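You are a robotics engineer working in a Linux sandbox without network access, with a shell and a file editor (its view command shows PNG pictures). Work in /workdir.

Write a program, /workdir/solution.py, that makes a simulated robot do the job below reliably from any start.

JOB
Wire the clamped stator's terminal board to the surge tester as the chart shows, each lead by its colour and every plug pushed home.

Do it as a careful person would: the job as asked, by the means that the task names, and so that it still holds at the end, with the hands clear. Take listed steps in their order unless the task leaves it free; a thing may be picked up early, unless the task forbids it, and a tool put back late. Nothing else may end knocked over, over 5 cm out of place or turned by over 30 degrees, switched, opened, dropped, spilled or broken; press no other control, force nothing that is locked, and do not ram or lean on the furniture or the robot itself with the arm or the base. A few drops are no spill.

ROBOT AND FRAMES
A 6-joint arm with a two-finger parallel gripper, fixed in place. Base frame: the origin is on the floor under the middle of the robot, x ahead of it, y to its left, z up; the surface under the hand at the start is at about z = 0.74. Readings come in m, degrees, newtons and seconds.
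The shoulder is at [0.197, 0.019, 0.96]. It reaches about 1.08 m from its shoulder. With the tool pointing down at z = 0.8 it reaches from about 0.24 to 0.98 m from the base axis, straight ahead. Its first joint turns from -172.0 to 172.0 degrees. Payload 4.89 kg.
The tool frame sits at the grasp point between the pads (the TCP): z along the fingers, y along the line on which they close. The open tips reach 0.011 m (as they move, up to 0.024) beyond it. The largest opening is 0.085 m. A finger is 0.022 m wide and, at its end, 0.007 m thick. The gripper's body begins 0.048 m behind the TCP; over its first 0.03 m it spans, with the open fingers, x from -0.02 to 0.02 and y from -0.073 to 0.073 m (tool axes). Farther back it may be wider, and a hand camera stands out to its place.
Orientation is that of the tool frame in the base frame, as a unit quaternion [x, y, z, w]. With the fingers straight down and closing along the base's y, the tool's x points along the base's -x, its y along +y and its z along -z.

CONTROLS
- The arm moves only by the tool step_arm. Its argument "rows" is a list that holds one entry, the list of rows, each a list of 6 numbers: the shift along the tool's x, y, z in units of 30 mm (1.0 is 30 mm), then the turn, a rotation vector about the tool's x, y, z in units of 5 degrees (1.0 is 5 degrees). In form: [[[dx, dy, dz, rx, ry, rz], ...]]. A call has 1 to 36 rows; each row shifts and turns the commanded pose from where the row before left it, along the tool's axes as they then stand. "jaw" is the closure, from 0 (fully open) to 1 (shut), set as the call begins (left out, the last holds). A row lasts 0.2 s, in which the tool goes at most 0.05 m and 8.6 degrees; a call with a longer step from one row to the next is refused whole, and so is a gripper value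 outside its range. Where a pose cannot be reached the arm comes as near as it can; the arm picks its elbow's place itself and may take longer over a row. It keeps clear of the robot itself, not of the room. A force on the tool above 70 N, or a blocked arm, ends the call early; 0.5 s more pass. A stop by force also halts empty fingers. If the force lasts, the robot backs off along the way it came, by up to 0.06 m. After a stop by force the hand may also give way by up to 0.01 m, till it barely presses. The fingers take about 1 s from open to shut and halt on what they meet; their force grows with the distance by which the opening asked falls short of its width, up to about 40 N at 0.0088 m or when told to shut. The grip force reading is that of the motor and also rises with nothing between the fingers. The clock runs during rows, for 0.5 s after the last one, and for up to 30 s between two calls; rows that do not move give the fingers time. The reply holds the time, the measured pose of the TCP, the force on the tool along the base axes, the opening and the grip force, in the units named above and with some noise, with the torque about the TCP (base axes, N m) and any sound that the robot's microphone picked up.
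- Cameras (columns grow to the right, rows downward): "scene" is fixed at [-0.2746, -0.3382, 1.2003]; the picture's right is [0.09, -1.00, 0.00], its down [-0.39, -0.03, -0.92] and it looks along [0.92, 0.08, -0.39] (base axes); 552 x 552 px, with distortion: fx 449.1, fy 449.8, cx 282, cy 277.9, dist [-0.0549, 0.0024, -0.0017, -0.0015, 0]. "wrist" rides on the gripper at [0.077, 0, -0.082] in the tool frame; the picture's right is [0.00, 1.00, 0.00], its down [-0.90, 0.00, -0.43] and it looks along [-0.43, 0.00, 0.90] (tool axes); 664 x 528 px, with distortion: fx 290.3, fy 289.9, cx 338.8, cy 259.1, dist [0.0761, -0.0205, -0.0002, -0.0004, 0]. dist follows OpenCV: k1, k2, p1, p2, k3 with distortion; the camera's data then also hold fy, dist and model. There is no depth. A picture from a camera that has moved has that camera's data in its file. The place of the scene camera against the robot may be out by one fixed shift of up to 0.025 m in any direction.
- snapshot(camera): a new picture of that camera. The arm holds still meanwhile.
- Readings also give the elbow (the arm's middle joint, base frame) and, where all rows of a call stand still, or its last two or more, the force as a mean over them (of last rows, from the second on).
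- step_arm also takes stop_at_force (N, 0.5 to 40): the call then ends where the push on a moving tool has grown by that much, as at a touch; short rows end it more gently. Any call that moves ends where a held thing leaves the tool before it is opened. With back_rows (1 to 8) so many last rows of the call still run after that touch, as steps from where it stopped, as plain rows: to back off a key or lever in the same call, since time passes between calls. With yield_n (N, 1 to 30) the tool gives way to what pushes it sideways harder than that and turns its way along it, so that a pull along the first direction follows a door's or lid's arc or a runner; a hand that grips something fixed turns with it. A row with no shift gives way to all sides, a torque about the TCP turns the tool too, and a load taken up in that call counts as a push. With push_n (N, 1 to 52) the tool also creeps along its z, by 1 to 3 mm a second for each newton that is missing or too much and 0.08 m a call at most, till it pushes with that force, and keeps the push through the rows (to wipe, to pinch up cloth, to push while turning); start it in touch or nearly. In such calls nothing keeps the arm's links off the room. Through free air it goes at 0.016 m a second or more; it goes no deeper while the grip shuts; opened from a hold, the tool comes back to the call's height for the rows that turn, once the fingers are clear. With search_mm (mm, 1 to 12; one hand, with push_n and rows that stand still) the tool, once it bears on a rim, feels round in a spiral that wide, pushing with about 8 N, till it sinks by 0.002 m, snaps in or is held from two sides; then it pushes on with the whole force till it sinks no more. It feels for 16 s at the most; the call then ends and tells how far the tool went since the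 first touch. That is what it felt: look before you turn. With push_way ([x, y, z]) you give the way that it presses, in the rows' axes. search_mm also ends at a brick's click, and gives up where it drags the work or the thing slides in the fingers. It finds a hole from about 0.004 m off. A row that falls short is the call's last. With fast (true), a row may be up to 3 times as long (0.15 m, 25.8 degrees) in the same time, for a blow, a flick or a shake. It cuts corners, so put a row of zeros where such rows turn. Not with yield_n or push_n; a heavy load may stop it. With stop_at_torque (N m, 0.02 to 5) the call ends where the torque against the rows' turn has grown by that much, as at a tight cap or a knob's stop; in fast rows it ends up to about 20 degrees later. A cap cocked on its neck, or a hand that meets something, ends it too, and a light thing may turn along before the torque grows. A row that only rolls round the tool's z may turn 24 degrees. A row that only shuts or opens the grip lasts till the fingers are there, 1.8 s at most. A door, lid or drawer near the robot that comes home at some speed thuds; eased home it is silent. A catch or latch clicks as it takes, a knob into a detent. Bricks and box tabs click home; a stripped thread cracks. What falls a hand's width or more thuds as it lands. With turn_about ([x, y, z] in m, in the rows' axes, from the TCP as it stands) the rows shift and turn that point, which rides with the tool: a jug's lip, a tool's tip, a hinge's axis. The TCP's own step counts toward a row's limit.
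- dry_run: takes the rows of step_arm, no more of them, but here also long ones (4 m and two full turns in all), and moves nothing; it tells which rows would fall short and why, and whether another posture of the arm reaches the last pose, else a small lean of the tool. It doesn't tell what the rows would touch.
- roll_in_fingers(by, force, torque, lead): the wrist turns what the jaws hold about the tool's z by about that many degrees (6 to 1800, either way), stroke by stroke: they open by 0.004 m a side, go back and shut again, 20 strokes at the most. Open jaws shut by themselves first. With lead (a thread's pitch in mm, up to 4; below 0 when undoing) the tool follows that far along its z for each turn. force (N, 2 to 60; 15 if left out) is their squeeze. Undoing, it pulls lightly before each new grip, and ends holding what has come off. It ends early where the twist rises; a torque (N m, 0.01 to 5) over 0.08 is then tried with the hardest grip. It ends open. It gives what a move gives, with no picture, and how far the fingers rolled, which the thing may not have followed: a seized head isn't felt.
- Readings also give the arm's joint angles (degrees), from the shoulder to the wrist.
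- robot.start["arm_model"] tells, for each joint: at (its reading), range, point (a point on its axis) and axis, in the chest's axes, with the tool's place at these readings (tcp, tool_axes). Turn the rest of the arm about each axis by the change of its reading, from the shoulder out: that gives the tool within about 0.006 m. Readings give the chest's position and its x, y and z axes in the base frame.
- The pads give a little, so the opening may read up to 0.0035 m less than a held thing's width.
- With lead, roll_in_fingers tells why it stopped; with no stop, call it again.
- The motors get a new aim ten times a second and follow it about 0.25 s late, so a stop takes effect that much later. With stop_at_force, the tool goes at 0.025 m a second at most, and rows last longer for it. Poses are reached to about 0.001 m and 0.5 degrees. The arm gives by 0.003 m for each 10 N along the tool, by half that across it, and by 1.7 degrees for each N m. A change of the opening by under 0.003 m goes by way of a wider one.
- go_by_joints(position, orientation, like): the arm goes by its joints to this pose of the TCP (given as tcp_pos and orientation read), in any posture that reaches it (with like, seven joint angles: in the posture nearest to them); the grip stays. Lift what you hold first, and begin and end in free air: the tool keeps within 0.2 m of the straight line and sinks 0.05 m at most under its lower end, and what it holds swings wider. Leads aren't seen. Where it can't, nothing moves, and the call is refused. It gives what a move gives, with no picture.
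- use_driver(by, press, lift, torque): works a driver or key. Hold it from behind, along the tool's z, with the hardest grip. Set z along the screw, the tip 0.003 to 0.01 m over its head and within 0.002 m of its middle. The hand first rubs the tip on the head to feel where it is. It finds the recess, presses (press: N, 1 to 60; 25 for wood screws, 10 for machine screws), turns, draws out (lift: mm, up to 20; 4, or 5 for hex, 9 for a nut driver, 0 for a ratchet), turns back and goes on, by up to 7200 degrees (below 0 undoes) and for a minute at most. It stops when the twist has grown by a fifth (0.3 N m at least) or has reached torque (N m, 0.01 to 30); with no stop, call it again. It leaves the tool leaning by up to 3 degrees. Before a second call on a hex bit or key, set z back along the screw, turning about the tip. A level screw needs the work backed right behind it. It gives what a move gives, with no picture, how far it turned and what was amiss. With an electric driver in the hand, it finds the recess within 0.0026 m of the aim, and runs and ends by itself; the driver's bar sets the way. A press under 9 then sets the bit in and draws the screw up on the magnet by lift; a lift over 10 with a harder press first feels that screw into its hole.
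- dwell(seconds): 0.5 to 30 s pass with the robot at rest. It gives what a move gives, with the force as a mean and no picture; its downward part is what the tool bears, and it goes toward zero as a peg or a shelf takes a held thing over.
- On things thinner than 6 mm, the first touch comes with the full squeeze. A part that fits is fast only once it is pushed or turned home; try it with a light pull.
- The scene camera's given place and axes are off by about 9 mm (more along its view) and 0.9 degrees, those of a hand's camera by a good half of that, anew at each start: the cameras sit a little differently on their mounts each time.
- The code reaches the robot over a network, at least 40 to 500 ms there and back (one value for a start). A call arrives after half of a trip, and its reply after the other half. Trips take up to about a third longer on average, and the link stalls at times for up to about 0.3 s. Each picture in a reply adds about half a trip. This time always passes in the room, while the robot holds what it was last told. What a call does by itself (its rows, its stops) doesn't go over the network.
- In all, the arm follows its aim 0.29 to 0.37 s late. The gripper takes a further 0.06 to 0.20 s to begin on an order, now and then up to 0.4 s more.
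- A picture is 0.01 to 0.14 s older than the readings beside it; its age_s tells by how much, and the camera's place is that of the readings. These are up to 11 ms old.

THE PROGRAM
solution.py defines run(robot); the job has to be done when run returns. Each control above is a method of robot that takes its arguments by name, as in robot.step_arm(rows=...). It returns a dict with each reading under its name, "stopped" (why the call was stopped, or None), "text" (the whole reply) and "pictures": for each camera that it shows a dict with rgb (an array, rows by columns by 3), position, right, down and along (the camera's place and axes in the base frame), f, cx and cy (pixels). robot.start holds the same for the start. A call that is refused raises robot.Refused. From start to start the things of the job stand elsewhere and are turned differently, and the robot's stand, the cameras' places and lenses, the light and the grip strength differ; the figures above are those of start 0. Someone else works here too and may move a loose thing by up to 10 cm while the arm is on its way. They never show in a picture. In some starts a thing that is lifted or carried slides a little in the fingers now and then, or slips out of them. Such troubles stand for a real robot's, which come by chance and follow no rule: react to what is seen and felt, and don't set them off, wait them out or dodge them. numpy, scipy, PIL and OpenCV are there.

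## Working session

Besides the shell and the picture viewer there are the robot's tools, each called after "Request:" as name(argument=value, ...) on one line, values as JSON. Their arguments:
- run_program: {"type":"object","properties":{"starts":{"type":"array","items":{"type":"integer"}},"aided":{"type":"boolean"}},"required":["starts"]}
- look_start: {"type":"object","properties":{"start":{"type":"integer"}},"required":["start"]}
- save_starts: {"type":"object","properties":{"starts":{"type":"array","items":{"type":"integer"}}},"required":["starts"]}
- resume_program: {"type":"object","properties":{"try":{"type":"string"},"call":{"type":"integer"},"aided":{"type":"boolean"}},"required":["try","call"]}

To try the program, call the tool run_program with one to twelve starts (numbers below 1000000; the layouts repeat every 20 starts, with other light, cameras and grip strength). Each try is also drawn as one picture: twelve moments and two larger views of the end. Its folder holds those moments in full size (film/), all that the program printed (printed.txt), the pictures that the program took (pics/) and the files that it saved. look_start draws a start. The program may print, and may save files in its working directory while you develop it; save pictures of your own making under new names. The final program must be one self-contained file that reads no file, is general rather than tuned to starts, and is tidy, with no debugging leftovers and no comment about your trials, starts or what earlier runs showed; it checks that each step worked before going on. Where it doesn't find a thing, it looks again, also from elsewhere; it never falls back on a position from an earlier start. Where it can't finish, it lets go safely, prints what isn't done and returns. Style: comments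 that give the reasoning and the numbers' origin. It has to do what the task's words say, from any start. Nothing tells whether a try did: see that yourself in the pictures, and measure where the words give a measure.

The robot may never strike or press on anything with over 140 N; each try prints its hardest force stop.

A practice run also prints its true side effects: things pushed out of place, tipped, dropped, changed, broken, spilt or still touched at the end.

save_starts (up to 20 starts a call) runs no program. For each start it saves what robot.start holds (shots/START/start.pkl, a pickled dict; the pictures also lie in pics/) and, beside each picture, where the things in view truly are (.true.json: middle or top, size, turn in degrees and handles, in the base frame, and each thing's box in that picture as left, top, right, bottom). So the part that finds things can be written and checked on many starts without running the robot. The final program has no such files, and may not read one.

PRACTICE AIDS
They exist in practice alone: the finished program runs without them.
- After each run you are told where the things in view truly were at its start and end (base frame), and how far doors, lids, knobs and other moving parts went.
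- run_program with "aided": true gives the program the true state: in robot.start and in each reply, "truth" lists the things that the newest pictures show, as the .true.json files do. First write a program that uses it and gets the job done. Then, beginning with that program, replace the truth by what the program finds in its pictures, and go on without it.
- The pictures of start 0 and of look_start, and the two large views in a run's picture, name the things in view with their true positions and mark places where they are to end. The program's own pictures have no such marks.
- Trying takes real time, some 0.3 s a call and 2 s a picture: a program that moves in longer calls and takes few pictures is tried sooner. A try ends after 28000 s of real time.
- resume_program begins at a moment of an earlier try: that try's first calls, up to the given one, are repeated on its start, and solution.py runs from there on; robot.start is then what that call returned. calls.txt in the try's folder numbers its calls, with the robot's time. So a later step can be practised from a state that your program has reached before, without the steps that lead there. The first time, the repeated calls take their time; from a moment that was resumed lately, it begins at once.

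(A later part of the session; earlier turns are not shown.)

```bash
cd /workdir; cat src/y_shift.py
```

```text
# ---------------------------------------------------------------- moving a plug that lies awkwardly

LEAD = 0.45           # length of a cable
ROUND_CABLE = 0.016   # opening that clears a cable by 6 mm a side
ROUND_PIN = 0.009     # opening with which a finger fits between the pins of two plugs that touch
SHALLOW = 0.004       # finger tips this far below a plug's axis pass over a cable that lies beside it
CAGE = 0.018          # opening in which a lying plug is loose but cannot swing away


def steep_pose(point, yaw, tilt, depth):
    """Fingers astride something that runs through `point` along `yaw`, their lowest corner `depth` below it."""
    lowest = PAD_CORNER[2] * np.cos(tilt) - PAD_CORNER[0] * abs(np.sin(tilt))
    return point - heading(yaw) * 0.02 * np.sin(tilt) + UP * (lowest - depth), tool_axes(yaw, tilt, np.pi)


def turned(pose, about, angle, shift):
    """The pose turned about the upright through a point, then shifted."""
    turn = Rot.from_rotvec(UP * angle).as_matrix()
    return about + turn @ (pose[0] - about) + shift, turn @ pose[1]


def trail(nodes, shifts):
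    """Where a chain's last two nodes end up when its first is drawn along each of the shifts."""
    lengths = np.linalg.norm(np.diff(nodes, axis=0), axis=1)
    chains = np.repeat(nodes[None], len(shifts), axis=0)
    for _ in range(40):
        chains[:, 0] += shifts / 40
        for k, length in enumerate(lengths):
            chains[:, k + 1] = chains[:, k] + length * unit(chains[:, k + 1] - chains[:, k])
    return chains[:, -2], chains[:, -1]


class Shifter(Hands):
    """Brings a plug that the leaning hand cannot take to where it can."""

    def handiness(self, middles, yaws, others):
        """For plugs that would lie so: 1 if they and slightly different ones can be taken, less if only some can."""
        bench = self.bench
        ways = np.c_[np.cos(yaws), np.sin(yaws), 0 * yaws]
        faces = middles + ways * BODY / 2
        u, v, _ = bench.local(middles).T
        # The table ends 0.21 m in front of the panels' middle and 0.6 m to either side.
        free = (u > -0.15) & (np.abs(v) < 0.52) & (np.minimum(bench.room(faces + ways * PIN), bench.room(faces - ways * BODY)) > 0.012)
        for other in others:
            free &= other.gap(middles) > 0.03
        slant, share = np.radians(35), np.zeros(len(faces))
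        for swivel in (-0.25, 0, 0.25) if free.any() else ():
            axes = Rot.from_euler("ZYZ", [(yaw + swivel, np.pi / 2 + slant, np.pi) for yaw in yaws[free]]).as_matrix()
            poses = list(zip(faces[free] - axes @ plug_in_hand(slant)[0], axes))
            share[free] += np.max([(self.clearance(poses, 0.045, kin) > 0.004) * (0.9 if kin.sense > 0 else 1) for kin in self.arm.postures], 0) / 3
        return share

    def steep_grips(self, point, way, depth, opening, others, tilts, swivels=(0,), least=0.002):
        """Ways to stand the fingers astride a plug or a cable, as (cost, posture, turn from `way`, tilt)."""
        grips = []
        for kin in self.arm.postures:
            tries = [(back + swivel, tilt) for back in (0, np.pi) for swivel in swivels for tilt in np.radians(tilts)]
            poses = [steep_pose(point, bearing(way) + turn, tilt, depth) for turn, tilt in tries]
            gaps = np.min([self.clearance([moved(pose, UP * up) for pose in poses], opening, kin) for up in (0.003, 0.025, LOOK_UP)], 0)
            grips += [(abs(tilt - 0.2) + 2 * abs(np.sin(turn)) + 0.4 * (kin is not self.arm.kin) + 100 * max(0.008 - gap, 0), kin, turn, tilt)
                      for (turn, tilt), pose, gap in zip(tries, poses, gaps) if gap > least and fingers_fit(pose, opening, others)]
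        return sorted(grips, key=lambda grip: grip[0])

    def slack(self, colour, points, spent=0.0):
        """How much cable is left over between points and the lead's standing plug, from which 0.1 m goes to come down."""
        mates = self.sockets_with(colour)
        if not mates:
            return np.ones(np.shape(points)[:-1])
        return LEAD - spent - 0.10 - np.linalg.norm((points - self.bench.sockets[mates[0]])[..., :2], axis=-1)

    def handy_places(self, plug, sight, socket):
        """Ways in which this plug could lie instead and be taken to its socket, the least trouble first."""
        bench, others = self.bench, sight.others(plug)
        u, v, turn = (m.ravel() for m in np.meshgrid(np.arange(-0.12, 0.15, 0.03), np.arange(-0.48, 0.49, 0.03), np.arange(-1.2, 1.21, 0.3)))
        places, yaws = bench.origin + np.c_[u, v, 0 * u + RADIUS] @ bench.frame, bench.yaw + turn
        ways = np.c_[np.cos(yaws), np.sin(yaws), 0 * yaws]
        far = np.linalg.norm(places - plug.middle, axis=1)
        clutter = sight.cables.clutter(places + ways * np.array([-0.015, 0.005])[:, None, None], 0.018, plug.colour).max(0)
        # Wired leads hang in front of the panels, and a lead that is loose at both ends could slide over the table's edge.
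        cost = (5 * far + 0.7 * np.abs(wrap(yaws - bearing(plug.way))) + 1.5 * clutter + 0.3 * np.abs(turn) + 0.5 * self.worn(places, 0.04)
                + 0.5 * (np.abs(v) < 0.2) * bool(self.standing) + 8 * np.maximum(-u, 0) * (not self.sockets_with(plug.colour)))
        order = np.flatnonzero((far > 0.025) & (far < 0.45) & (self.slack(plug.colour, places) > 0))
        order = order[np.argsort(cost[order])][:1200]
        handy = self.handiness(places[order], yaws[order], others)
        tried = []
        for k in order[np.argsort(cost[order] + 3 * (1 - handy) + 99 * (handy < 0.5))][:np.sum(handy >= 0.5)]:
            if len(tried) < 25 and not any(np.linalg.norm(places[k] - places[t]) < 0.035 and abs(turn[k] - turn[t]) < 0.35 for t in tried):
                tried.append(k)
                laid = Plug(plug.colour, places[k] + ways[k] * BODY / 2, ways[k])
                if self.plan(laid, others, socket):
                    yield laid

    def hop(self, start, end, kin):
        """Poses that lift a held plug as little as will do and lower it to just above another place, or None."""
        for height in (0.03, 0.08, 0.14, 0.18):
            a, b = (at_height(pose, max(pose[0][2] + 0.015, end[0][2] + height)) for pose in (start, end))
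            path = through(moved(start, UP * 0.004), a, b, moved(end, UP * 0.01))
            if self.passable(path, 0.03, 0.002, kin) and (height == 0.18 or self.clearance(between(a, b), 0.03, kin, self.with_arches()).min() > -0.05):
                return path
        return None

    def move_plug(self, plug, sight, socket):
        """Take a plug from above, by its body or else by its pin, and lay it in a handy place.  Returns whether there was a way to."""
        others = sight.others(plug)
        grips = [(cost + extra + 0.8 * bool(turn) + self.worn(plug.at(along), 0.01), along, opening, kin, turn, tilt)
                 for extra, along, opening, tilts in ((0, -BODY / 2, ROUND_PLUG, (-15, 0, 15, 30, 45)), (1.2, PIN, ROUND_PIN, (-15, 0, 15)))
                 for cost, kin, turn, tilt in self.steep_grips(plug.at(along), plug.way, SHALLOW, opening, others, tilts)]
        for laid in self.handy_places(plug, sight, socket) if grips else ():
            for _, along, opening, kin, turn, tilt in sorted(grips, key=lambda grip: grip[0])[:12]:
                def pose_for(p):
                    return steep_pose(p.at(along), bearing(p.way) + turn, tilt, SHALLOW)

                path = self.hop(pose_for(plug), pose_for(laid), kin)
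                if path:
                    note("move", self.bench.local(plug.middle), self.bench.local(laid.middle), np.degrees(wrap(bearing(laid.way) - bearing(plug.way))), along, kin.sense, turn, tilt)
                    self.spots += [plug.at(along), laid.middle]
                    self.grip_plug(plug, kin, pose_for, opening)
                    self.carry(path, step=0.02, settle=1, wary=True)
                    self.arm.go(*pose_for(laid), step=0.004, stop_at_force=3)
                    self.last_seen[plug.colour] = laid.middle
                    if along > 0 or turn or not self.lean_over(laid, others, socket):
                        self.let_go()
                    return True
        return False

    def lean_over(self, plug, others, socket):
        """Change to the leaning grasp without letting the plug free, since its cable would spring back; then put it in."""
        arm = self.arm
        plan = self.plan(plug, others, socket, [arm.kin])
        if not plan:
            return False
        _, slant, yaw = plan
        grasp = grasp_pose(plug, slant)
        # The pads' corner sags by 2 mm as the hand leans over.
        path = through(arm.aim, moved(arm.aim, UP * 0.003), moved(grasp, UP * 0.003), grasp)
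        if not self.passable(path, CAGE, 0):
            return False
        self.gripped = None
        arm.grip(CAGE)
        if not arm.follow(path, settle=2, stop_at_force=7) and arm.pose[0][2] > grasp[0][2] + 0.004:
            return False
        note("lean", np.degrees(slant), np.degrees(yaw - self.bench.yaw), (arm.pose[0] - grasp[0]) * 1000)
        arm.look()
        self.close(THICK)
        self.deliver(Plug(plug.colour, plug.face, heading(bearing(arm.pose[1][:, 2]))), socket, yaw)
        return True

    def draw_cable(self, plug, sight, socket):
        """Take a plug's cable and draw the plug along the table.  Returns whether there was a way to."""
        bench, line, others = self.bench, sight.cables.trace(plug), sight.others(plug)
        angles, lengths = (m.ravel() for m in np.meshgrid(np.arange(-1.75, 1.76, 0.25), (0.05, 0.08, 0.12, 0.16, 0.21)))
        options, last = [], -9
        for i in range(4, min(len(line) - 2, 40)):
            way = unit(line[i - 2] - line[i + 2])
            beside = np.array([line[i] + way * a + np.cross(UP, way) * b for a in (-0.01, 0, 0.01) for b in (-0.0105, 0.0105)])
            if i < last + 4 or bench.local(line[i])[0] < -0.2 or sight.cables.clutter(beside, 0.0035).max() > 0.5:
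                continue
            grips = self.steep_grips(line[i], way, 0.001, ROUND_CABLE, others + [plug], (-15, 0, 15, 30, 45, 60), (0, -0.4, 0.4), 0.004)
            if not grips:
                continue
            last = i
            shifts = np.array([heading(bearing(-way) + a) * d for a, d in zip(angles, lengths)])
            boots, middles = trail(np.vstack([line[i:2:-5], line[0], np.r_[plug.middle[:2], line[0, 2]]]), shifts)
            handy = self.handiness(middles + UP * 0.0055, np.arctan2(*(middles - boots).T[1::-1]), others)
            slack = self.slack(plug.colour, line[i] + shifts, 0.006 * i)
            good = (bench.local(line[i] + shifts)[:, 0] > -0.19) & (slack > min(0, self.slack(plug.colour, line[i], 0.006 * i)))
            good &= (handy > 0.25) & (np.linalg.norm(middles - plug.middle, axis=1) > 0.025)
            cost = grips[0][0] + 0.02 * i + self.worn(line[i], 0.015) + 3 * lengths + 0.3 * np.abs(angles) + 3 * (1 - handy)
            options += [(cost[k], line[i], way, grips, shifts[k], angles[k], middles[k]) for k in np.flatnonzero(good)]
        for _, point, way, grips, shift, angle, middle in sorted(options, key=lambda o: o[0])[:60]:
            for _, kin, turn, tilt in grips[:4]:
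                pose = steep_pose(point, bearing(way) + turn, tilt, 0.001)
                # The hand turns with the cable, so that no kink is left to spring back.
                for share in (1, 0.5, 0):
                    end = turned(pose, point, share * np.clip(angle, -1, 1), shift + UP * 0.008)
                    if self.passable(between(moved(pose, UP * 0.008), end), ROUND_CABLE, 0.003, kin):
                        note("draw", len(line), bench.local(point), shift @ bench.frame.T, bench.local(middle), kin.sense, turn, tilt)
                        self.spots.append(point)
                        self.grip_cable(plug.colour, point, way, kin, pose)
                        self.arm.go(*moved(self.arm.aim, UP * 0.008), settle=0)
                        self.arm.go(*end, step=0.02, stop_at_force=5)
                        self.let_go()
                        self.last_seen[plug.colour] = middle
                        return True
        return False

    def grip_cable(self, colour, point, way, kin, pose):
        """Look at a cable once more from just above, set the fingers down astride it and close them."""
        arm = self.arm
        self.travel(moved(pose, UP * LOOK_UP), kin, opening=ROUND_PLUG)
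        top = TopView(arm.look(), self.bench, 0.002, point, 0.06)
        offsets, side = np.arange(-0.012, 0.0121, 0.001), np.cross(UP, way)
        like = top.read(top.like[..., COLOURS.index(colour)], point + offsets[:, None, None] * side + np.linspace(-0.008, 0.008, 9)[:, None] * way)
        like = np.convolve(like.mean(1), np.ones(3) / 3, "same") - 10 * np.abs(offsets)
        note("cable", like.max(), offsets[like.argmax()])
        if like.max() < 0.2:
            raise Trouble("the cable is not where it was seen")
        pose = moved(pose, side * offsets[like.argmax()])
        arm.go(*moved(pose, UP * 0.012), step=0.02, opening=ROUND_CABLE, stop_at_force=6)
        arm.go(*moved(pose, -UP * 0.003), step=0.003, stop_at_force=3)
        arm.go(*moved(arm.pose, UP * 0.001), settle=0)
        self.close(THIN)

    def haul_paths(self, socket):
        """How to lay out anew the lead that stands in a socket: (posture, pose at the socket, high path, low path), or None.

        Both paths run from the table to the socket.  Taken backward, the high one lifts the whole lead, lets its
        far plug touch down beside the panels and draws it toward the robot, so that its pin ends up pointing away."""
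        bench, point = self.bench, self.bench.sockets[socket]
        loose = [bench.local(self.last_seen[c])[1] for c in self.open_colours() if c in self.last_seen and c != self.standing[socket]]
        sides = sorted((1, -1), key=lambda side: sum(v * side > 0 for v in loose) + np.linalg.norm(bench.at(0, 0.3 * side) - self.base))
        for side, top, kin, slant, back in product(sides, (0.55, 0.47, 0.42), self.arm.postures, np.radians([30, 45]), (0.12, 0.04)):
            held = plug_in_hand(slant)
            lay = grasp_pose(Plug("", bench.at(back - 0.08, 0.27 * side, RADIUS), heading(bench.yaw)), slant)
            corners = [(back - 0.08, 0.27 * side, 0.05), (back - 0.23, 0.31 * side, 0.25), (back, 0.35 * side, 0.42),
                       (back, 0.35 * side, top), (-0.03, bench.local(point)[1], top)]
            for yaw, _ in sorted(zip(*self.insertion_yaws(held, socket, kin)), key=lambda y: abs(y[0] - bench.yaw) - 50 * y[1])[:4]:
                high = self.turning_path(lay, upright_pose(point + UP * 0.09, held, yaw), held[0], corners, kin, 0.002)
                low = high and self.carry_path(lay, held, socket, yaw, kin, 0.002)
                if low:
                    return kin, upright_pose(point, held, yaw), high, low
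        return None

    def haul(self, colour):
        """Pull out a lead's standing plug and lay the lead out anew.  Returns whether there was a way to."""
        arm, mates = self.arm, self.sockets_with(colour)
        paths = mates and self.haul_paths(mates[0])
        if not paths:
            return False
        kin, home, high, low = paths
        note("haul", colour, kin.sense, self.bench.local(high[0][0]), np.degrees(bearing(home[1][:, 2]) - self.bench.yaw))
        self.reach_standing(home, kin)
        self.close(THICK)
        if not self.draw_out(0.03):
            self.withdraw()
            raise Trouble("the standing plug did not come out")
        del self.standing[mates[0]]
        self.last_seen[colour] = high[0][0]
        if not self.go_back(high):
            self.go_back(low)
        self.set_down()
        self.let_go()
        return True
```

```bash
cd /workdir; cat src/x_hands.py
```

```text
# ---------------------------------------------------------------- taking a plug and pushing it home

PAD_CORNER = np.array([-0.011, 0.0, 0.024])   # the corner of a nearly shut pad that is lowest in a leaning hand
ROUND_PLUG = 0.024   # opening that clears a plug by 4.5 mm a side, too little to gather a cable in with it
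LOOK_UP = 0.05       # height over a grasp from which the plug is seen between the fingers
THICK, THIN = (0.0125, 0.0162), (0.0006, 0.0055)   # what the shut fingers read on a plug's body, and on a pin or a cable


def plug_in_hand(slant):
    """Face and way, in tool axes, of a plug taken from the table at this angle between its pin and the fingers.

    The pads' corner reaches 6.5 mm below the plug's axis, 1 mm short of the table."""
    way = np.array([np.sin(slant), 0, np.cos(slant)])
    above = np.array([np.cos(slant), 0, -np.sin(slant)])
    return PAD_CORNER + 0.0065 * above + (0.0065 * (np.tan(slant) - 1 / np.tan(slant)) / 2 + HOLD) * way, way


def grasp_pose(plug, slant):
    axes = tool_axes(bearing(plug.way), np.pi / 2 - slant + np.arcsin(plug.way[2]), np.pi)
    return plug.face - axes @ plug_in_hand(slant)[0], axes


def upright_pose(point, held, yaw):
    """The pose in which the held plug points straight down with its face at `point`, the fingers leaning out along `yaw`."""
    face, way = held
    axes = tool_axes(yaw, np.arctan2(way[0], way[2]), 0)
    axes = Rot.from_rotvec(np.cross(axes @ way, -UP)).as_matrix() @ axes
    return point - axes @ face, axes


def at_height(pose, z):
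    return np.r_[pose[0][:2], z], pose[1]


def fingers_fit(pose, opening, others):
    """Whether the fingers' ends, which are 3.5 mm thick to either side of these points, stay 1 mm off other plugs."""
    points = pose[0] + np.array([(x, s * (opening / 2 + 0.0035), z) for s in (-1, 1) for x in (-0.009, 0, 0.009)
                                 for z in (0.021, 0.012, 0.003)]) @ pose[1].T
    return all(other.gap(points).min() > 0.0045 for other in others)


class Hands(Scout):
    """Takes plugs from the table and puts them into sockets."""

    def __init__(self, robot):
        super().__init__(robot)
        self.gripped = None   # the widths that the fingers read for as long as they hold what they were closed on
        self.wary = False     # whether the lead at hand has given trouble, so that it is carried slowly
        self.pops = 0         # how many of the pops heard are accounted for
        self.spots = []       # where something has been gripped or laid since the last plug went home

    def worn(self, points, radius):
        """How often each of these places has been tried in vain."""
        return sum((np.linalg.norm(points - spot, axis=-1) < radius for spot in self.spots), np.zeros(np.shape(points)[:-1]))

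    def turning_path(self, start, goal, face, corners, kin, gap):
        """Poses that take a held plug's face through corners (u, v, h) while the hand turns over, or None."""
        roll = np.sign((kin.joints(*goal) - kin.joints(*start))[0, 5])
        if np.isnan(roll):
            return None
        a, b = (Rot.from_matrix(pose[1]).as_euler("ZYZ") for pose in (start, goal))
        turn = np.array([wrap(b[0] - a[0]), b[1] - a[1], roll * ((roll * (b[2] - a[2])) % (2 * np.pi))])
        first, last = (self.bench.local(pose[0] + pose[1] @ face) for pose in (start, goal))
        corners = np.array([first, *corners, last])
        marks = np.r_[0, np.cumsum(np.linalg.norm(np.diff(corners, axis=0), axis=1) + 1e-6)]
        along = np.linspace(0, marks[-1], max(70, int(marks[-1] / 0.01)))
        points = self.bench.origin + np.array([np.interp(along, marks, c) for c in corners.T]).T @ self.bench.frame
        # High up the hand leans out farther, since the wrist would meet its end stop.
        high = ramp(points[:, 2] - self.bench.table, 0.22, 0.52)[:, None] * [0, -1, 0]
        for lean, (begin, end) in product((0.6, 0.25) if high.any() else (0,), ((0.15, 0.85), (0.4, 1.0), (0.0, 0.5), (0.65, 1.0))):
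            share = ramp((along - marks[1]) / (marks[-1] - marks[1]), begin, end)
            axes = Rot.from_euler("ZYZ", a + share[:, None] * turn + lean * high).as_matrix()
            path = list(zip(points - axes @ face, axes))
            if self.passable(path, 0.015, gap, kin):
                return path
        return None

    def carry_path(self, start, held, socket, yaw, kin, gap):
        """Poses that take a held plug to above a socket and turn it upright, or None.

        The way leads over the table in front of the panels, so that the cable trails there and not over the
        sockets, and high enough to pass over the other leads."""
        point = self.bench.sockets[socket]
        u, v, h = self.bench.local(start[0] + start[1] @ held[0])
        for high in (0.18, 0.155, 0.13) if len(self.standing) > 1 else (0.13,):
            goal = upright_pose(point + UP * (high - PANEL_HEIGHT), held, yaw)
            for lane, rise in ((-0.10, 0.06), (-0.10, 0.12), (-0.13, 0.06), (-0.05, 0.12)):
                corners = [(u, v, max(rise, h)), (min(lane, u), np.clip(v, -0.25, 0.25), high), (lane, self.bench.local(point)[1], high)]
                path = self.turning_path(start, goal, held[0], corners, kin, gap)
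                if path:
                    return path
        return None

    def insertion_yaws(self, held, socket, kin):
        """The directions of the fingers with which a plug so held can go into the socket, with their gaps to other leads."""
        yaws = self.bench.yaw + np.radians(np.arange(-90, 91, 10))
        home = [upright_pose(self.bench.sockets[socket] - UP * 0.002, held, yaw) for yaw in yaws]
        boxes = self.obstacles(but=socket)
        good = self.clearance(home, ROUND_PLUG, kin, boxes) > 0.001
        for shift in (lambda axes: UP * 0.09, lambda axes: axes[:, 2] * -0.07):
            good &= self.clearance([moved(pose, shift(pose[1])) for pose in home], ROUND_PLUG, kin, boxes) > 0
        # A standing plug's cable arches up to 7 cm over the panel.
        return yaws[good], self.clearance(home, ROUND_PLUG, kin, self.obstacles(0.02, 0.07, socket))[good]

    def plan(self, plug, others, socket, postures=None):
        """The best way to take this plug and put it in: (posture, slant, yaw at the socket), or None."""
        bench = self.bench
        mates = self.sockets_with(plug.colour)
        side = np.sign(((bench.sockets[mates[0]] if mates else plug.face) - bench.sockets[socket]) @ bench.left)
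        options = []
        for kin in postures or self.arm.postures:
            for slant in np.radians([30, 35, 40, 45]):
                grasp, held = grasp_pose(plug, slant), plug_in_hand(slant)
                if (self.clearance([grasp, moved(grasp, UP * LOOK_UP)], ROUND_PLUG, kin).min() < 0.003
                        or not fingers_fit(grasp, ROUND_PLUG, others)):
                    continue
                for yaw, gap in zip(*self.insertion_yaws(held, socket, kin)):
                    roll = np.sign((kin.joints(*upright_pose(bench.sockets[socket], held, yaw)) - kin.joints(*grasp))[0, 5])
                    # The cable ends up on the side to which the hand rolls; a hand turned that way lets it fall to the front.
                    cost = (abs(yaw - bench.yaw - roll * 0.9) + 0.8 * (roll != side) + 3 * abs(slant - np.radians(32))
                            + 25 * max(-gap, 0) + 0.4 * (kin is not self.arm.kin) + 0.3 * (kin.sense > 0))
                    options.append((cost, kin, slant, yaw))
        for _, kin, slant, yaw in sorted(options, key=lambda o: o[0])[:20]:
            if self.carry_path(grasp_pose(plug, slant), plug_in_hand(slant), socket, yaw, kin, 0.002):
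                return kin, slant, yaw
        return None

    def reach(self, goal):
        """Go gently to a pose in two legs; the second makes up for what the joints' friction left over in the first."""
        arm = self.arm
        short = moved(goal, unit(arm.aim[0] - goal[0]) * 0.012)
        if arm.go(*short, step=0.02, settle=2, stop_at_force=7):
            arm.go(goal[0] + short[0] - arm.pose[0], goal[1], step=0.004, settle=2, stop_at_force=7)
        # A finger that stands on a cable stays 4 mm high, which still gives a grip.
        if arm.pose[0][2] - goal[0][2] > 0.005:
            raise Trouble("the fingers did not get down beside the plug")

    def close(self, widths):
        self.arm.grip(0)
        self.arm.trim()
        self.gripped = widths
        note("grip", self.arm.width, self.arm.force)
        if not widths[0] < self.arm.width < widths[1]:
            self.gripped = None
            raise Trouble(f"the fingers closed to {self.arm.width * 1000:.1f} mm, not on what they were meant for alone")

    def holding(self):
        return self.gripped is not None and self.arm.width > self.gripped[0]

    def let_go(self):
        """Open and lift the hand.  If it has carried a lead, it comes upright, so that the cable slides off the fingers."""
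        arm, carried, self.gripped = self.arm, self.gripped, None
        if arm.width < 0.02:
            arm.grip(ROUND_PLUG)
        arm.trim()
        place, axes = arm.aim
        tips, lean, paths = place + 0.02 * axes[:, 2], np.arccos(-axes[2, 2]), []
        for rest in (0.1, 0.3, 0.5) if carried and lean > 0.7 else ():
            turn = Rot.from_rotvec(unit(np.cross(UP, axes[:, 2])) * (lean - rest)).as_matrix()
            steep = (tips + turn @ (place - tips) + 0.02 * UP, turn @ axes)
            paths.append(through(arm.aim, steep, moved(steep, 0.06 * UP)))
        plain = between(arm.aim, self.raised(arm.aim, place[2] + 0.05))
        self.move(next((path for path in paths if self.passable(path, ROUND_PLUG, 0)), plain), step=0.02, settle=0)

    def grip_plug(self, plug, kin, pose_for, opening=ROUND_PLUG):
        """Look at a lying plug once more from just above and close the fingers on it.  Returns the plug as gripped."""
        arm = self.arm
        self.travel(moved(pose_for(plug), UP * LOOK_UP), kin, opening=ROUND_PLUG)
        near = fit_lying(arm.look(), plug)
        note("near", near.quality, (near.face - plug.face) * 1000, near.way[2])
        if near.quality < 0.6:
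            raise Trouble("the plug is not where it was seen")
        if self.clearance([pose_for(near)], opening)[0] < 0:
            raise Trouble("there is no room for the hand at the plug")
        if opening != ROUND_PLUG:
            arm.grip(opening)
        self.reach(pose_for(near))
        self.close(THICK if opening == ROUND_PLUG else THIN)
        return near

    def carry(self, path, step=0.03, settle=2, wary=False):
        arrived = self.move(path, wary, settle, step=step) if wary else self.arm.follow(path, step, settle)
        if not self.holding():
            raise Trouble("the plug slipped out of the fingers")
        if not arrived:
            raise Trouble(f"the hand was stopped on its way: {self.arm.reading['stopped'] or 'out of reach'}")

    def connect(self, plug, sight, socket):
        """Take a plug as it lies and put it into its socket.  Returns whether there was a way to."""
        plan = self.plan(plug, sight.others(plug), socket)
        if plan:
            kin, slant, yaw = plan
            note("plan", kin.sense, np.degrees(slant), np.degrees(yaw - self.bench.yaw), self.bench.local(plug.face))
            self.spots.append(plug.middle)
            self.deliver(self.grip_plug(plug, kin, lambda p: grasp_pose(p, slant)), socket, yaw)
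        return bool(plan)

    def deliver(self, plug, socket, yaw):
        """Take the plug just gripped to its socket and push it home.  If it will not go in, it goes back to the table."""
        arm = self.arm
        place, axes = arm.pose
        held = (plug.face - place) @ axes * [1, 0, 1], unit(plug.way @ axes * [1, 0, 1])
        path = self.carry_path(arm.aim, held, socket, yaw, arm.kin, -0.004)
        if not path:
            raise Trouble("there is no way from here to the socket")
        try:
            self.carry(path, wary=self.wary or self.among_loops(path[:1])[0])
            self.seat(held, socket, yaw)
        except Trouble:
            if self.holding():
                self.go_back(path)
            raise
        self.standing[socket] = plug.colour
        self.withdraw()

    def go_back(self, path):
        """Take the held plug back along a path to just above its start.  Returns whether nothing held it up."""
        arm = self.arm
        k = np.argmin([np.linalg.norm((p - arm.pose[0]) * [1, 1, 0.3]) + 0.1 * np.linalg.norm(R - arm.pose[1]) for p, R in path])
        back = through(arm.aim, at_height(arm.aim, max(path[k][0][2], arm.aim[0][2])), path[k])
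        return arm.follow(back + [pose for pose in path[k::-1] if pose[0][2] > path[0][0][2] + 0.025], stop_at_force=12)

    def set_down(self):
        """Lower what the hand holds till it touches, so that it does not fall when the fingers open."""
        arm = self.arm
        lowest = (arm.aim[0] + np.array([PAD_CORNER, PAD_CORNER * [-1, 1, 1]]) @ arm.aim[1].T)[:, 2].min()
        if lowest > self.bench.table + 0.005:
            arm.go(*moved(arm.aim, UP * (self.bench.table + 0.002 - lowest)), step=0.004, stop_at_force=3)

    def measure_hold(self, held):
        """The plug's place in the fingers, seen against two backgrounds."""
        arm = self.arm
        sights = [(arm.look(), arm.pose)]
        self.carry([moved(arm.aim, -0.015 * UP - 0.02 * self.bench.away)])
        sights.append((arm.look(), arm.pose))
        face, way = plug_between_fingers(sights, held)
        turn = np.arctan2(way[0], way[2]) - np.arctan2(held[1][0], held[1][2])
        slide = (face - way * HOLD - held[0] + held[1] * HOLD) @ way
        note("held", *held, np.degrees(turn), slide * 1000, face[1] * 1000)
        # The pictures may be out by -7 to 4 degrees and by 2 mm; within that, the grasp itself tells more.
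        if -7 < np.degrees(turn) < 4:
            face, way = held[0] * [1, 0, 1] + [0, face[1], 0] + held[1] * slide * (abs(slide) > 0.002), held[1]
        return face, way

    def seat(self, held, socket, yaw):
        """From above its socket, push the held plug home until it snaps."""
        arm, point = self.arm, self.bench.sockets[socket]
        above, tried = arm.aim[0][2], []
        for attempt in range(4):
            held = self.measure_hold(held)
            yaws = [y for y in self.insertion_yaws(held, socket, arm.kin)[0]
                    if self.passable(between(arm.aim, upright_pose(point + UP * 0.09, held, y)), 0.015, 0)]
            if not yaws or not 0.25 < held[1][0] < 0.75:
                raise Trouble("the plug has slid in the fingers")
            yaw = min(yaws, key=lambda y: abs(y - yaw) + sum(abs(y - t) < 0.3 for t in tried))
            tried.append(yaw)
            home = upright_pose(point, held, yaw)
            self.carry(between(arm.aim, at_height(home, arm.aim[0][2])), settle=0)
            # The hand may come down on another lead's arch, which gives way to a firmer push.
            if arm.go(*moved(home, UP * (PIN + 0.008)), step=0.02, settle=2, stop_at_force=9 + 4 * attempt):
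                for stroke in (2 * attempt, 2 * attempt + 1, None):
                    snaps = arm.heard("snap")
                    home = self.find_mouth(home)
                    if not home:
                        break
                    snapped, lowest = self.push_home(home, snaps), arm.pose[0][2]
                    if snapped and self.sits_flat():
                        return
                    self.draw_out(0.017)
                    if not snapped and lowest < home[0][2] - 0.004:
                        raise Trouble("the plug gave way in the fingers instead of going in")
                    if stroke is not None:
                        # The plug's face has stopped on a squeezed cable; this much higher the pin's tip is 1 mm over the panel.
                        self.rake(at_height(home, lowest + 0.0142 + 0.0006 * snapped), stroke)
            arm.trim()
            self.carry([moved(arm.aim, UP * 0.03)], step=0.01, settle=0)
            self.carry(between(arm.aim, at_height(arm.aim, above)), wary=True)
        raise Trouble("the plug did not go into its socket")

    def find_mouth(self, home):
        """Dab the pin on the panel till it sinks in.  Returns `home` moved to where it did, or None.

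        Sliding the pin about under a push would turn the plug in the fingers.  Each dab goes to where the mouth
        most likely is: the aim is out by some 1.7 mm along the fingers and 1 mm across, now and then by more."""
        def taken(offsets):
            return ramp(np.linalg.norm(offsets[..., :2], axis=-1), 0.0016, 0.0008)

        arm, ahead = self.arm, heading(bearing(home[1][:, 2]))
        along, across = (m.ravel() * 0.0005 for m in np.mgrid[-16:17, -8:9])
        spots = along[:, None] * ahead + across[:, None] * np.cross(UP, ahead)
        belief = (1 + ((along / 0.0017) ** 2 + (across / 0.001) ** 2) / 4) ** -3
        lag = (arm.aim[0] - arm.pose[0]) * [1, 1, 0]   # what the joints' friction has left over
        heights = []
        for _ in range(14):
            spot = spots[(taken(spots[:, None] - spots) @ belief).argmax()]
            over = moved(home, spot + lag + UP * (PIN + 0.004))
            arm.follow([at_height(arm.aim, over[0][2]), over, at_height(over, home[0][2] + 0.005)], step=0.003, settle=2, stop_at_force=6)
            heights.append(arm.pose[0][2] - home[0][2])
            # On the panel the pin leaves the plug 14 to 16 mm high; a little lower, it is sticking in the mouth.
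            if 0.0105 < heights[-1] < (heights[-2] - 0.0017 if len(heights) > 1 else 0.013):
                note("stick", heights[-1] * 1000)
                arm.go(*at_height(arm.aim, home[0][2] + 0.005), step=0.003, settle=2, stop_at_force=10)
            off = arm.pose[0] - home[0]
            note("in", spot * 1000, off * 1000, arm.force)
            if self.holding() and off[2] < 0.0105:
                return moved(home, off * [1, 1, 0])
            # Touches that keep coming too early, or later and later, show that the plug is not held as measured.
            if not self.holding() or len(heights) > 2 and (min(heights[-3:]) > 0.0185 or max(heights[-2:]) < np.median(heights[:3]) - 0.0008):
                return None
            belief *= 1 - 0.9 * taken(spots - off)
            lag += 0.5 * (spot - off) * [1, 1, 0]
        return None

    def push_home(self, home, snaps):
        """Press the plug down; returns whether there have been more snaps than `snaps`.

        The detent takes 12 to 17 N and the arm gives 3 mm for 10 N; from about 22 N on the plug slides in the fingers."""
        arm = self.arm
        for depth in (0.0065, 0.009, 0.0115):
            arm.go(*at_height(arm.aim, home[0][2] - depth), step=0.002, settle=3)
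            note("home", (arm.pose[0] - home[0]) * 1000, arm.force, arm.heard("snap") - snaps)
            if arm.force[2] > (12 if arm.heard("snap") > snaps else 21) or arm.reading["stopped"]:
                break
        return arm.heard("snap") > snaps

    def sits_flat(self):
        """Take the push off a plug that has snapped.  On the panel it rises by 0.2 mm at most, on a cable by 0.5 mm or more."""
        arm, pressed = self.arm, self.arm.pose[0][2]
        arm.go(*arm.pose, settle=2)
        if arm.force[2] > 0:
            arm.go(*moved(arm.aim, UP * 0.0003 * (arm.force[2] + 1)), settle=2)
        note("flat", (arm.pose[0][2] - pressed) * 1000, arm.force)
        return arm.pose[0][2] - pressed < 0.00035

    def draw_out(self, height):
        """Lift the held plug out of its socket.  Returns whether it was heard to pop."""
        arm, pops = self.arm, self.arm.heard("pop")
        arm.go(*at_height(arm.aim, arm.pose[0][2] + height), step=0.004, settle=2)
        self.pops += arm.heard("pop") > pops
        return arm.heard("pop") > pops

    def rake(self, centre, stroke):
        """Use the pin, which is just over the panel at the pose `centre`, to push aside a cable that has got under the plug."""
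        arm, bench = self.arm, self.bench
        note("rake", stroke, arm.force)
        angles = bench.yaw + np.arange(16) * np.pi / 8
        steps = np.arange(0.003, 0.064, 0.003)
        free = [np.argmax(np.r_[self.clearance([moved(centre, heading(a) * s) for s in steps], 0.015) < 0.003, True]) * 0.003 for a in angles]

        def spot(angle, distance, up=0.0):
            room = np.interp(angle, angles, free, period=2 * np.pi)
            return moved(centre, heading(angle) * min(distance, room) + UP * up)

        # Ever wider spirals take turns with straight strokes to each side.
        if stroke % 2 == 0:
            path = [spot(2 * np.pi * t, (0.02 + 0.008 * stroke) * min(t, 1)) for t in np.linspace(0, 2, 97)]
        else:
            angle = bench.yaw + {1: np.pi, 3: 0, 5: np.pi / 2, 7: -np.pi / 2}[stroke]
            path = [spot(0, 0, 0.02), spot(angle + np.pi, 0.016, 0.02), spot(angle + np.pi, 0.016), spot(angle, 0.06)]
        arm.follow(path, step=0.008, settle=0, stop_at_force=8)
        arm.follow(through(arm.aim, moved(arm.aim, UP * 0.003), moved(centre, UP * 0.003)), step=0.008, settle=2, stop_at_force=8)

    def withdraw(self):
        """Take the push off a standing plug, open, and leave along the fingers and then upward."""
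        arm = self.arm
        self.gripped = None
        arm.go(*arm.pose, settle=0)
        arm.grip(ROUND_PLUG)
        arm.trim()
        arm.go(arm.aim[0] - arm.aim[1][:, 2] * 0.06, step=0.02, stop_at_force=4)
        self.rise()

    def reach_standing(self, home, kin):
        """Set the open fingers round a plug that stands in its socket, coming along them."""
        self.travel(moved(home, home[1][:, 2] * -0.07), kin, opening=ROUND_PLUG)
        self.reach(home)
```

```bash
cd /workdir; cat src/w_job.py
```

```text
# ---------------------------------------------------------------- getting about and looking

CAMERA = np.array([0.077, 0.0, -0.082])
SIGHT = unit([-0.24, 0.0, 0.97])   # in tool axes: the middle of that part of the picture which the fingers leave free
LOOPS = np.array([(-0.22, 0.10, -0.18, 0.18, 0.15)])   # the box round the panels in which wired leads hang


class Sight:
    """What one look down at the table shows: plugs, things that may be plugs, and the cables."""

    def __init__(self, view, bench, middle, loose):
        """`loose` tells how many plugs of each colour there are to find."""
        top = TopView(view, bench, RADIUS, middle, 0.33)
        self.plugs, self.doubtful = [], []
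        for colour, count in loose.items():
            sure, doubtful = top.plugs(colour)
            self.plugs += sure[:count]
            self.doubtful += doubtful if len(sure) < count else []
        self.eye, self.cables = view.pos, TopView(view, bench, 0.002, middle, 0.33)

    def others(self, plug):
        return [p for p in self.plugs + self.doubtful if p is not plug]


class Scout:
    """Moves the empty hand round the bench and looks."""

    def __init__(self, robot):
        self.robot, self.arm = robot, Arm(robot)
        self.base = self.arm.kin.base
        self.bench = None
        self.standing = {}    # socket: colour of the plug that is home in it
        self.last_seen = {}   # colour: where a loose plug of it was seen last
        self.side = 1         # of the panels, left or right, on which the hand worked last
        self.phantoms = []    # places at which a closer look showed no plug

    def sockets_with(self, colour):
        return [socket for socket, c in self.standing.items() if c == colour]

    def open_colours(self):
        return [colour for colour in COLOURS if len(self.sockets_with(colour)) < 2]

    def obstacles(self, half=0.008, top=BODY + BOOT + 0.003, but=None):
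        """The fixed things and a box round every standing plug."""
        feet = self.bench.local(self.bench.sockets[[socket for socket in self.standing if socket != but]])
        return np.vstack([self.bench.boxes] + [(u - half, u + half, v - half, v + half, h + top) for u, v, h in feet])

    def with_arches(self):
        """The fixed things and the space in which the springy cables of standing plugs arch, up to 0.16 m high."""
        if not self.bench:
            return None
        v = self.bench.local(self.bench.sockets[list(self.standing)])[:, 1]
        return np.vstack([self.bench.boxes] + [(-0.12, 0.06, x - 0.06, x + 0.06, 0.16) for x in v])

    def clearance(self, path, opening, kin=None, boxes=None):
        """For each pose the gap between hand or arm and the things on the bench.

        Near a joint's limit a degree counts as a millimetre, so that one margin serves for both."""
        kin = kin or self.arm.kin
        places, axes = np.array([p for p, _ in path]), np.array([R for _, R in path])
        q = kin.joints(places, axes)
        margin = np.degrees(kin.margin(q)) / 1000
        gaps = np.where(margin > 0.004, 1.0, np.where(margin > 0, margin, -1.0))
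        good = gaps > -1
        if self.bench is not None and good.any():
            balls = hand_balls(opening)
            points = np.concatenate([places[good, None] + np.einsum("nij,kj->nki", axes[good], balls[:, :3]), kin.forward(q[good])[2]], 1)
            radii = np.r_[balls[:, 3], 0.065, 0.08, 0.075, 0.065]   # the hand, then the forearm and the wrist's housings
            # The finger tips may come right down to the table, so they are not held against it.
            over_table = points[..., 2] - self.bench.table + np.where(radii < 0.005, 0.03, 0)
            room = np.minimum(self.bench.room(points, self.obstacles() if boxes is None else boxes), over_table)
            gaps[good] = np.minimum(gaps[good], (room - radii).min(1))
        return gaps

    def passable(self, path, opening, gap, kin=None):
        """Whether the arm can run through all the poses, keeping this gap and with no joint passing its end stop."""
        q = (kin or self.arm.kin).joints(np.array([p for p, _ in path]), np.array([R for _, R in path]))
        return np.abs(np.diff(q, axis=0)).max(initial=0) < 0.5 and self.clearance(path, opening, kin).min() > gap

    def among_loops(self, path):
        return (self.clearance(path, 0.06, boxes=LOOPS) < 0) & bool(self.standing)

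    def move(self, path, wary=False, settle=1, **options):
        """Follow a path.  Among the wired leads, stop at a pull of 5 N, since 9 N on a cable would draw its plug."""
        inside = np.flatnonzero(self.among_loops(path) | wary)
        first, last = (inside[0], inside[-1] + 1) if len(inside) else (0, 0)
        parts = [(part, guard) for part, guard in ((path[:first], {}), (path[first:last], {"stop_at_force": 5}), (path[last:], {})) if part]
        return all(self.arm.follow(part, settle=settle * (part is parts[-1][0]), **options, **guard) for part, guard in parts)

    def swing(self, a, b):
        """Poses from a to b with every joint turning evenly, which keeps them all within their ranges."""
        kin = self.arm.kin
        qa, qb = kin.joints(*a)[0], kin.joints(*b)[0]
        if np.isnan(qa + qb).any():
            return between(a, b)
        q = np.linspace(qa, qb, int(np.abs(qb - qa).max() / np.radians(2)) + 3)[1:-1]
        q[:, :2] = np.maximum(q[:, :2], kin.mast(q) + 0.075)
        return list(zip(*kin.forward(q)[:2])) + [b]

    def raised(self, pose, z):
        """The pose lifted towards height z, drawn in or out from the shoulder as far as the arm's reach asks."""
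        inward = heading(bearing(self.base - pose[0]))
        for share in (1, 0.7, 0.4):
            for back in sorted(np.arange(-0.1, 0.2, 0.01), key=abs):
                lifted = (pose[0] + UP * share * max(z - pose[0][2], 0) + inward * back, pose[1])
                if self.clearance([lifted], 0.03)[0] > 0.004 and self.passable(between(pose, lifted), 0.03, -0.01):
                    return lifted
        return pose

    def rise(self):
        """Lift the hand out from among the wired leads."""
        arm = self.arm
        for pull, turn in ((4, 180), (4, 90), (4, -90), (5, 0), (6, 180), (8, 90), (12, -90), (20, 0)):
            if not self.among_loops([arm.aim])[0] or arm.follow(between(arm.aim, self.raised(arm.aim, self.bench.table + 0.22)), stop_at_force=pull):
                return
            note("hooked", arm.force, self.bench.local(arm.pose[0]))
            # Give the cable slack and step out from under it, first away from the side on which the camera stands out.
            low = moved(arm.aim, -0.025 * UP)
            path = through(arm.aim, low, moved(low, 0.07 * heading(bearing(arm.aim[1][:, 0]) + np.radians(turn))))
            free = np.argmax(np.r_[self.clearance(path, arm.width) < 0.002, True])
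            if free:
                arm.follow(path[:free], stop_at_force=3)
        raise Trouble("the hand is caught in a cable")

    def travel(self, goal, kin=None, opening=None, settle=2):
        """Take the empty hand to a pose, over the top of the leads that stand in the sockets."""
        arm = self.arm
        self.rise()
        if kin not in (None, arm.kin):
            self.change_posture(kin, bearing(goal[0] - self.base))
        table = self.bench.table if self.bench else 0.74
        ways = []
        for height in (0.17, 0.23, 0.30, 0.37):
            a, b = self.raised(arm.aim, table + height), self.raised(goal, table + height)
            over = self.swing(a, b)
            gap = min(min(p[2] for p, _ in over) - table - 0.12, self.clearance(over, 0.085, boxes=self.with_arches()).min())
            ways.append((min(gap, 0.02) if self.among_loops(over).any() else gap, between(arm.aim, a) + over + between(b, goal)))
            if ways[-1][0] > 0.02:
                break
        arrived = self.move(max(ways, key=lambda way: way[0])[1], opening=opening, settle=settle)
        if not arrived and not arm.reading["stopped"]:
            # The arm would not take some pose on that way; high over the bench it can find a way of its own.
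            arm.go(*self.raised(arm.aim, table + 0.4))
            arm.go_by_joints(*self.raised(goal, table + 0.4), arm.kin)
            arrived = self.move(between(arm.aim, goal), opening=opening, settle=settle)
        if not arrived:
            raise Trouble(f"the arm was stopped on its way: {arm.reading['stopped'] or 'out of reach'}")
        arm.trim()

    def change_posture(self, kin, towards):
        """The wrist is turned over high above the table and near the base, where nothing stands."""
        towards = np.clip(towards, -1.2, 0.7)   # farther left the elbow would meet the mast
        place = np.r_[self.base[:2], 1.13] + 0.45 * heading(towards)
        if self.bench:
            self.travel((place, tool_axes(towards, 0.5, np.pi - self.arm.kin.sense * 0.9)), settle=0)
        self.arm.go_by_joints(place, tool_axes(towards, 0.5, np.pi - kin.sense * 0.9 if kin.sense > 0 else np.pi), kin)
        if self.arm.kin is not kin:
            raise Trouble("the wrist did not turn over")

    def viewpoint(self, target, distance, yaw=None, lean=0.25, roll=0.0):
        """The free pose nearest to one that looks at the target along `yaw`, `lean` from straight down."""
        yaw = bearing(target - self.base) if yaw is None else yaw
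        poses, costs = [], []
        for farther in (0, 0.06, 0.12):
            for turn in np.radians([0, -15, 15, -30, 30, -50, 50, -75, 75, -110, 110]):
                for more in np.radians(np.arange(-24, 50, 6)):
                    sight = heading(yaw + turn) * np.sin(lean + more) - UP * np.cos(lean + more)
                    axes = Rot.from_rotvec(sight * roll).as_matrix() @ tool_axes(yaw + turn, lean + more + np.arcsin(-SIGHT[0]), np.pi)
                    poses.append((target - sight * (distance + farther) - axes @ CAMERA, axes))
                    costs.append(abs(more) + 0.4 * abs(turn) + 6 * farther)
        costs = np.where((self.clearance(poses, 0.085) > 0.03) & ~self.among_loops(poses), costs, np.inf)
        if np.isinf(costs.min()):
            raise Trouble("no pose to look from")
        return poses[costs.argmin()]

    def look_at(self, target, distance, **how):
        self.travel(self.viewpoint(target, distance, **how), opening=0.085)
        return self.arm.look()

    def survey(self):
        """Find both panels, then fit them and the hand camera's mount to views from several sides."""
        start, base, z = self.robot.start, self.base, 0.74 + PANEL_HEIGHT
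        guesses = []
        for name in ("scene", "wrist"):
            boards, testers = find_panels(View(start["pictures"][name]), z, base)
            pair = side_by_side(boards, testers)
            if pair:
                guesses.insert(0, (pair[0][:3] + pair[1][:3]) / 2)
            guesses += [b[:3] for b in boards[:1]]
        own = bearing(self.arm.pose[0] - base)
        sweep = [np.r_[base[:2], z] + 0.55 * heading(np.clip(own + a, -1.5, 1.5)) for a in (0, 0.6, -0.6, 1.2, -1.2, 1.8)]
        self.change_posture(self.arm.postures[0], bearing((guesses + sweep)[0] - base))
        for guess in guesses[:1] + sweep:
            view = self.look_at(guess, 0.40)
            panels = side_by_side(*find_panels(view, z, base))
            if panels:
                break
        else:
            raise Trouble("the terminal board and the tester were not found")
        self.bench = bench = Bench(panels)
        views = [view]
        for v, distance, turn, lean, roll in ((0.03, 0.24, -0.5, 0.3, -0.9), (-0.03, 0.24, 0.5, 0.3, 0.9), (0, 0.22, 0, 0.75, 0)):
            views.append(self.look_at(bench.at(0, v, PANEL_HEIGHT), distance, yaw=bench.yaw + turn, lean=lean, roll=roll))
        # Glare can hide a ring and the white one may not show at all; five of a panel's six pin its grid down.
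        for distance, turn, lean in ((0.28, 0, 0.1), (0.26, -0.3, 0.6), (0.26, 0.3, 0.6), (0.2, 0, 0.4)):
            panels = [best_window(views, panel) for panel in panels]
            for reach in (0.006, 0.003, 0.002):
                sightings = [(view, p, i, ring_centre(view, point, reach))
                             for view in views for p in (0, 1) for i, point in enumerate(grid_points(panels[p]))]
                sightings = [s for s in sightings if s[3] is not None]
                self.arm.mount, panels, miss = calibrate(sightings, panels)
            self.bench = bench = Bench(panels)
            twice = np.bincount([6 * s[1] + s[2] for s in sightings], minlength=12) >= 2
            if min(twice[:6].sum(), twice[6:].sum()) >= 5 and miss < 0.5:
                note("survey", len(sightings), miss, self.arm.mount, panels)
                return views
            views.append(self.look_at(bench.at(0, 0, PANEL_HEIGHT), distance, yaw=bench.yaw + turn, lean=lean))
        raise Trouble("the sockets could not be made out")

    def colours_of_sockets(self, views):
        """The lead's colour for each of the twelve sockets, from the chart.  The tester's own rings tell which group is its."""
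        bench = self.bench
        circle = 0.008 * np.array([heading(a) for a in np.linspace(0, 2 * np.pi, 24)])
        rings = np.array([np.median(sample(view.rgb, view.project(bench.sockets[6:, None] + circle)), axis=1) for view in views])
        # Glare only adds light, so each ring is taken from the view in which it is darkest but one.
        rings = name_colours(rings[np.argsort(rings.sum(2), axis=0)[1], np.arange(6)])[0]
        for distance, turn, lean in ((0.38, 0, 0.9), (0.33, 0.3, 1.0), (0.43, -0.3, 0.8), (0.30, 0, 0.8)):
            groups = read_chart(self.look_at(bench.at(0.28, 0, 0.12), distance, yaw=bench.yaw + turn, lean=lean), bench)
            if groups:
                return groups[1] + groups[0] if groups[0] == rings != groups[1] else groups[0] + groups[1]
        raise Trouble("the chart could not be read")

    def overview(self, target, distance=0.37, turn=0.0):
        """Look down at the table."""
        loose = {colour: 2 - len(self.sockets_with(colour)) for colour in self.open_colours()}
        sight = Sight(self.look_at(target, distance, yaw=self.bench.yaw + turn), self.bench, target, loose)
        sight.plugs = [p for p in sight.plugs if p.quality > 0.9 or all(p.gap(place) > 0.01 for place in self.phantoms)]
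        self.last_seen.update({plug.colour: plug.face for plug in sorted(sight.plugs, key=lambda p: p.quality)})
        return sight

    def find(self, colours):
        """A sight that shows a loose plug of one of these colours, or None."""
        bench = self.bench
        hints = bench.local([self.last_seen.get(colour, bench.origin) for colour in colours])[:, :2]
        # The leads lie beside the panels, but may have been drawn to the front.  One side is finished before the other.
        places = [(u, v * side) for u, v in ((0.05, 0.33), (-0.1, 0.15), (-0.1, 0.45)) for side in (1, -1)]
        places.sort(key=lambda p: np.linalg.norm(hints - p, axis=1).min() + 0.1 * (p[0] < 0) + 0.15 * (p[1] * self.side < 0))
        looks = [(bench.at(*p), 0.37, 0.0) for p in places] + [(bench.at(*p), 0.3, -0.6 * np.sign(p[1])) for p in places[:3]]
        closer = 3
        while looks:
            sight = self.overview(*looks.pop(0))
            if any(p.colour in colours for p in sight.plugs):
                return sight
            for rough in [p for p in sight.doubtful if p.colour in colours][:min(closer, 1)]:
                closer -= 1
                looks.insert(0, (rough.middle, 0.25, 0.0))
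        return None
```

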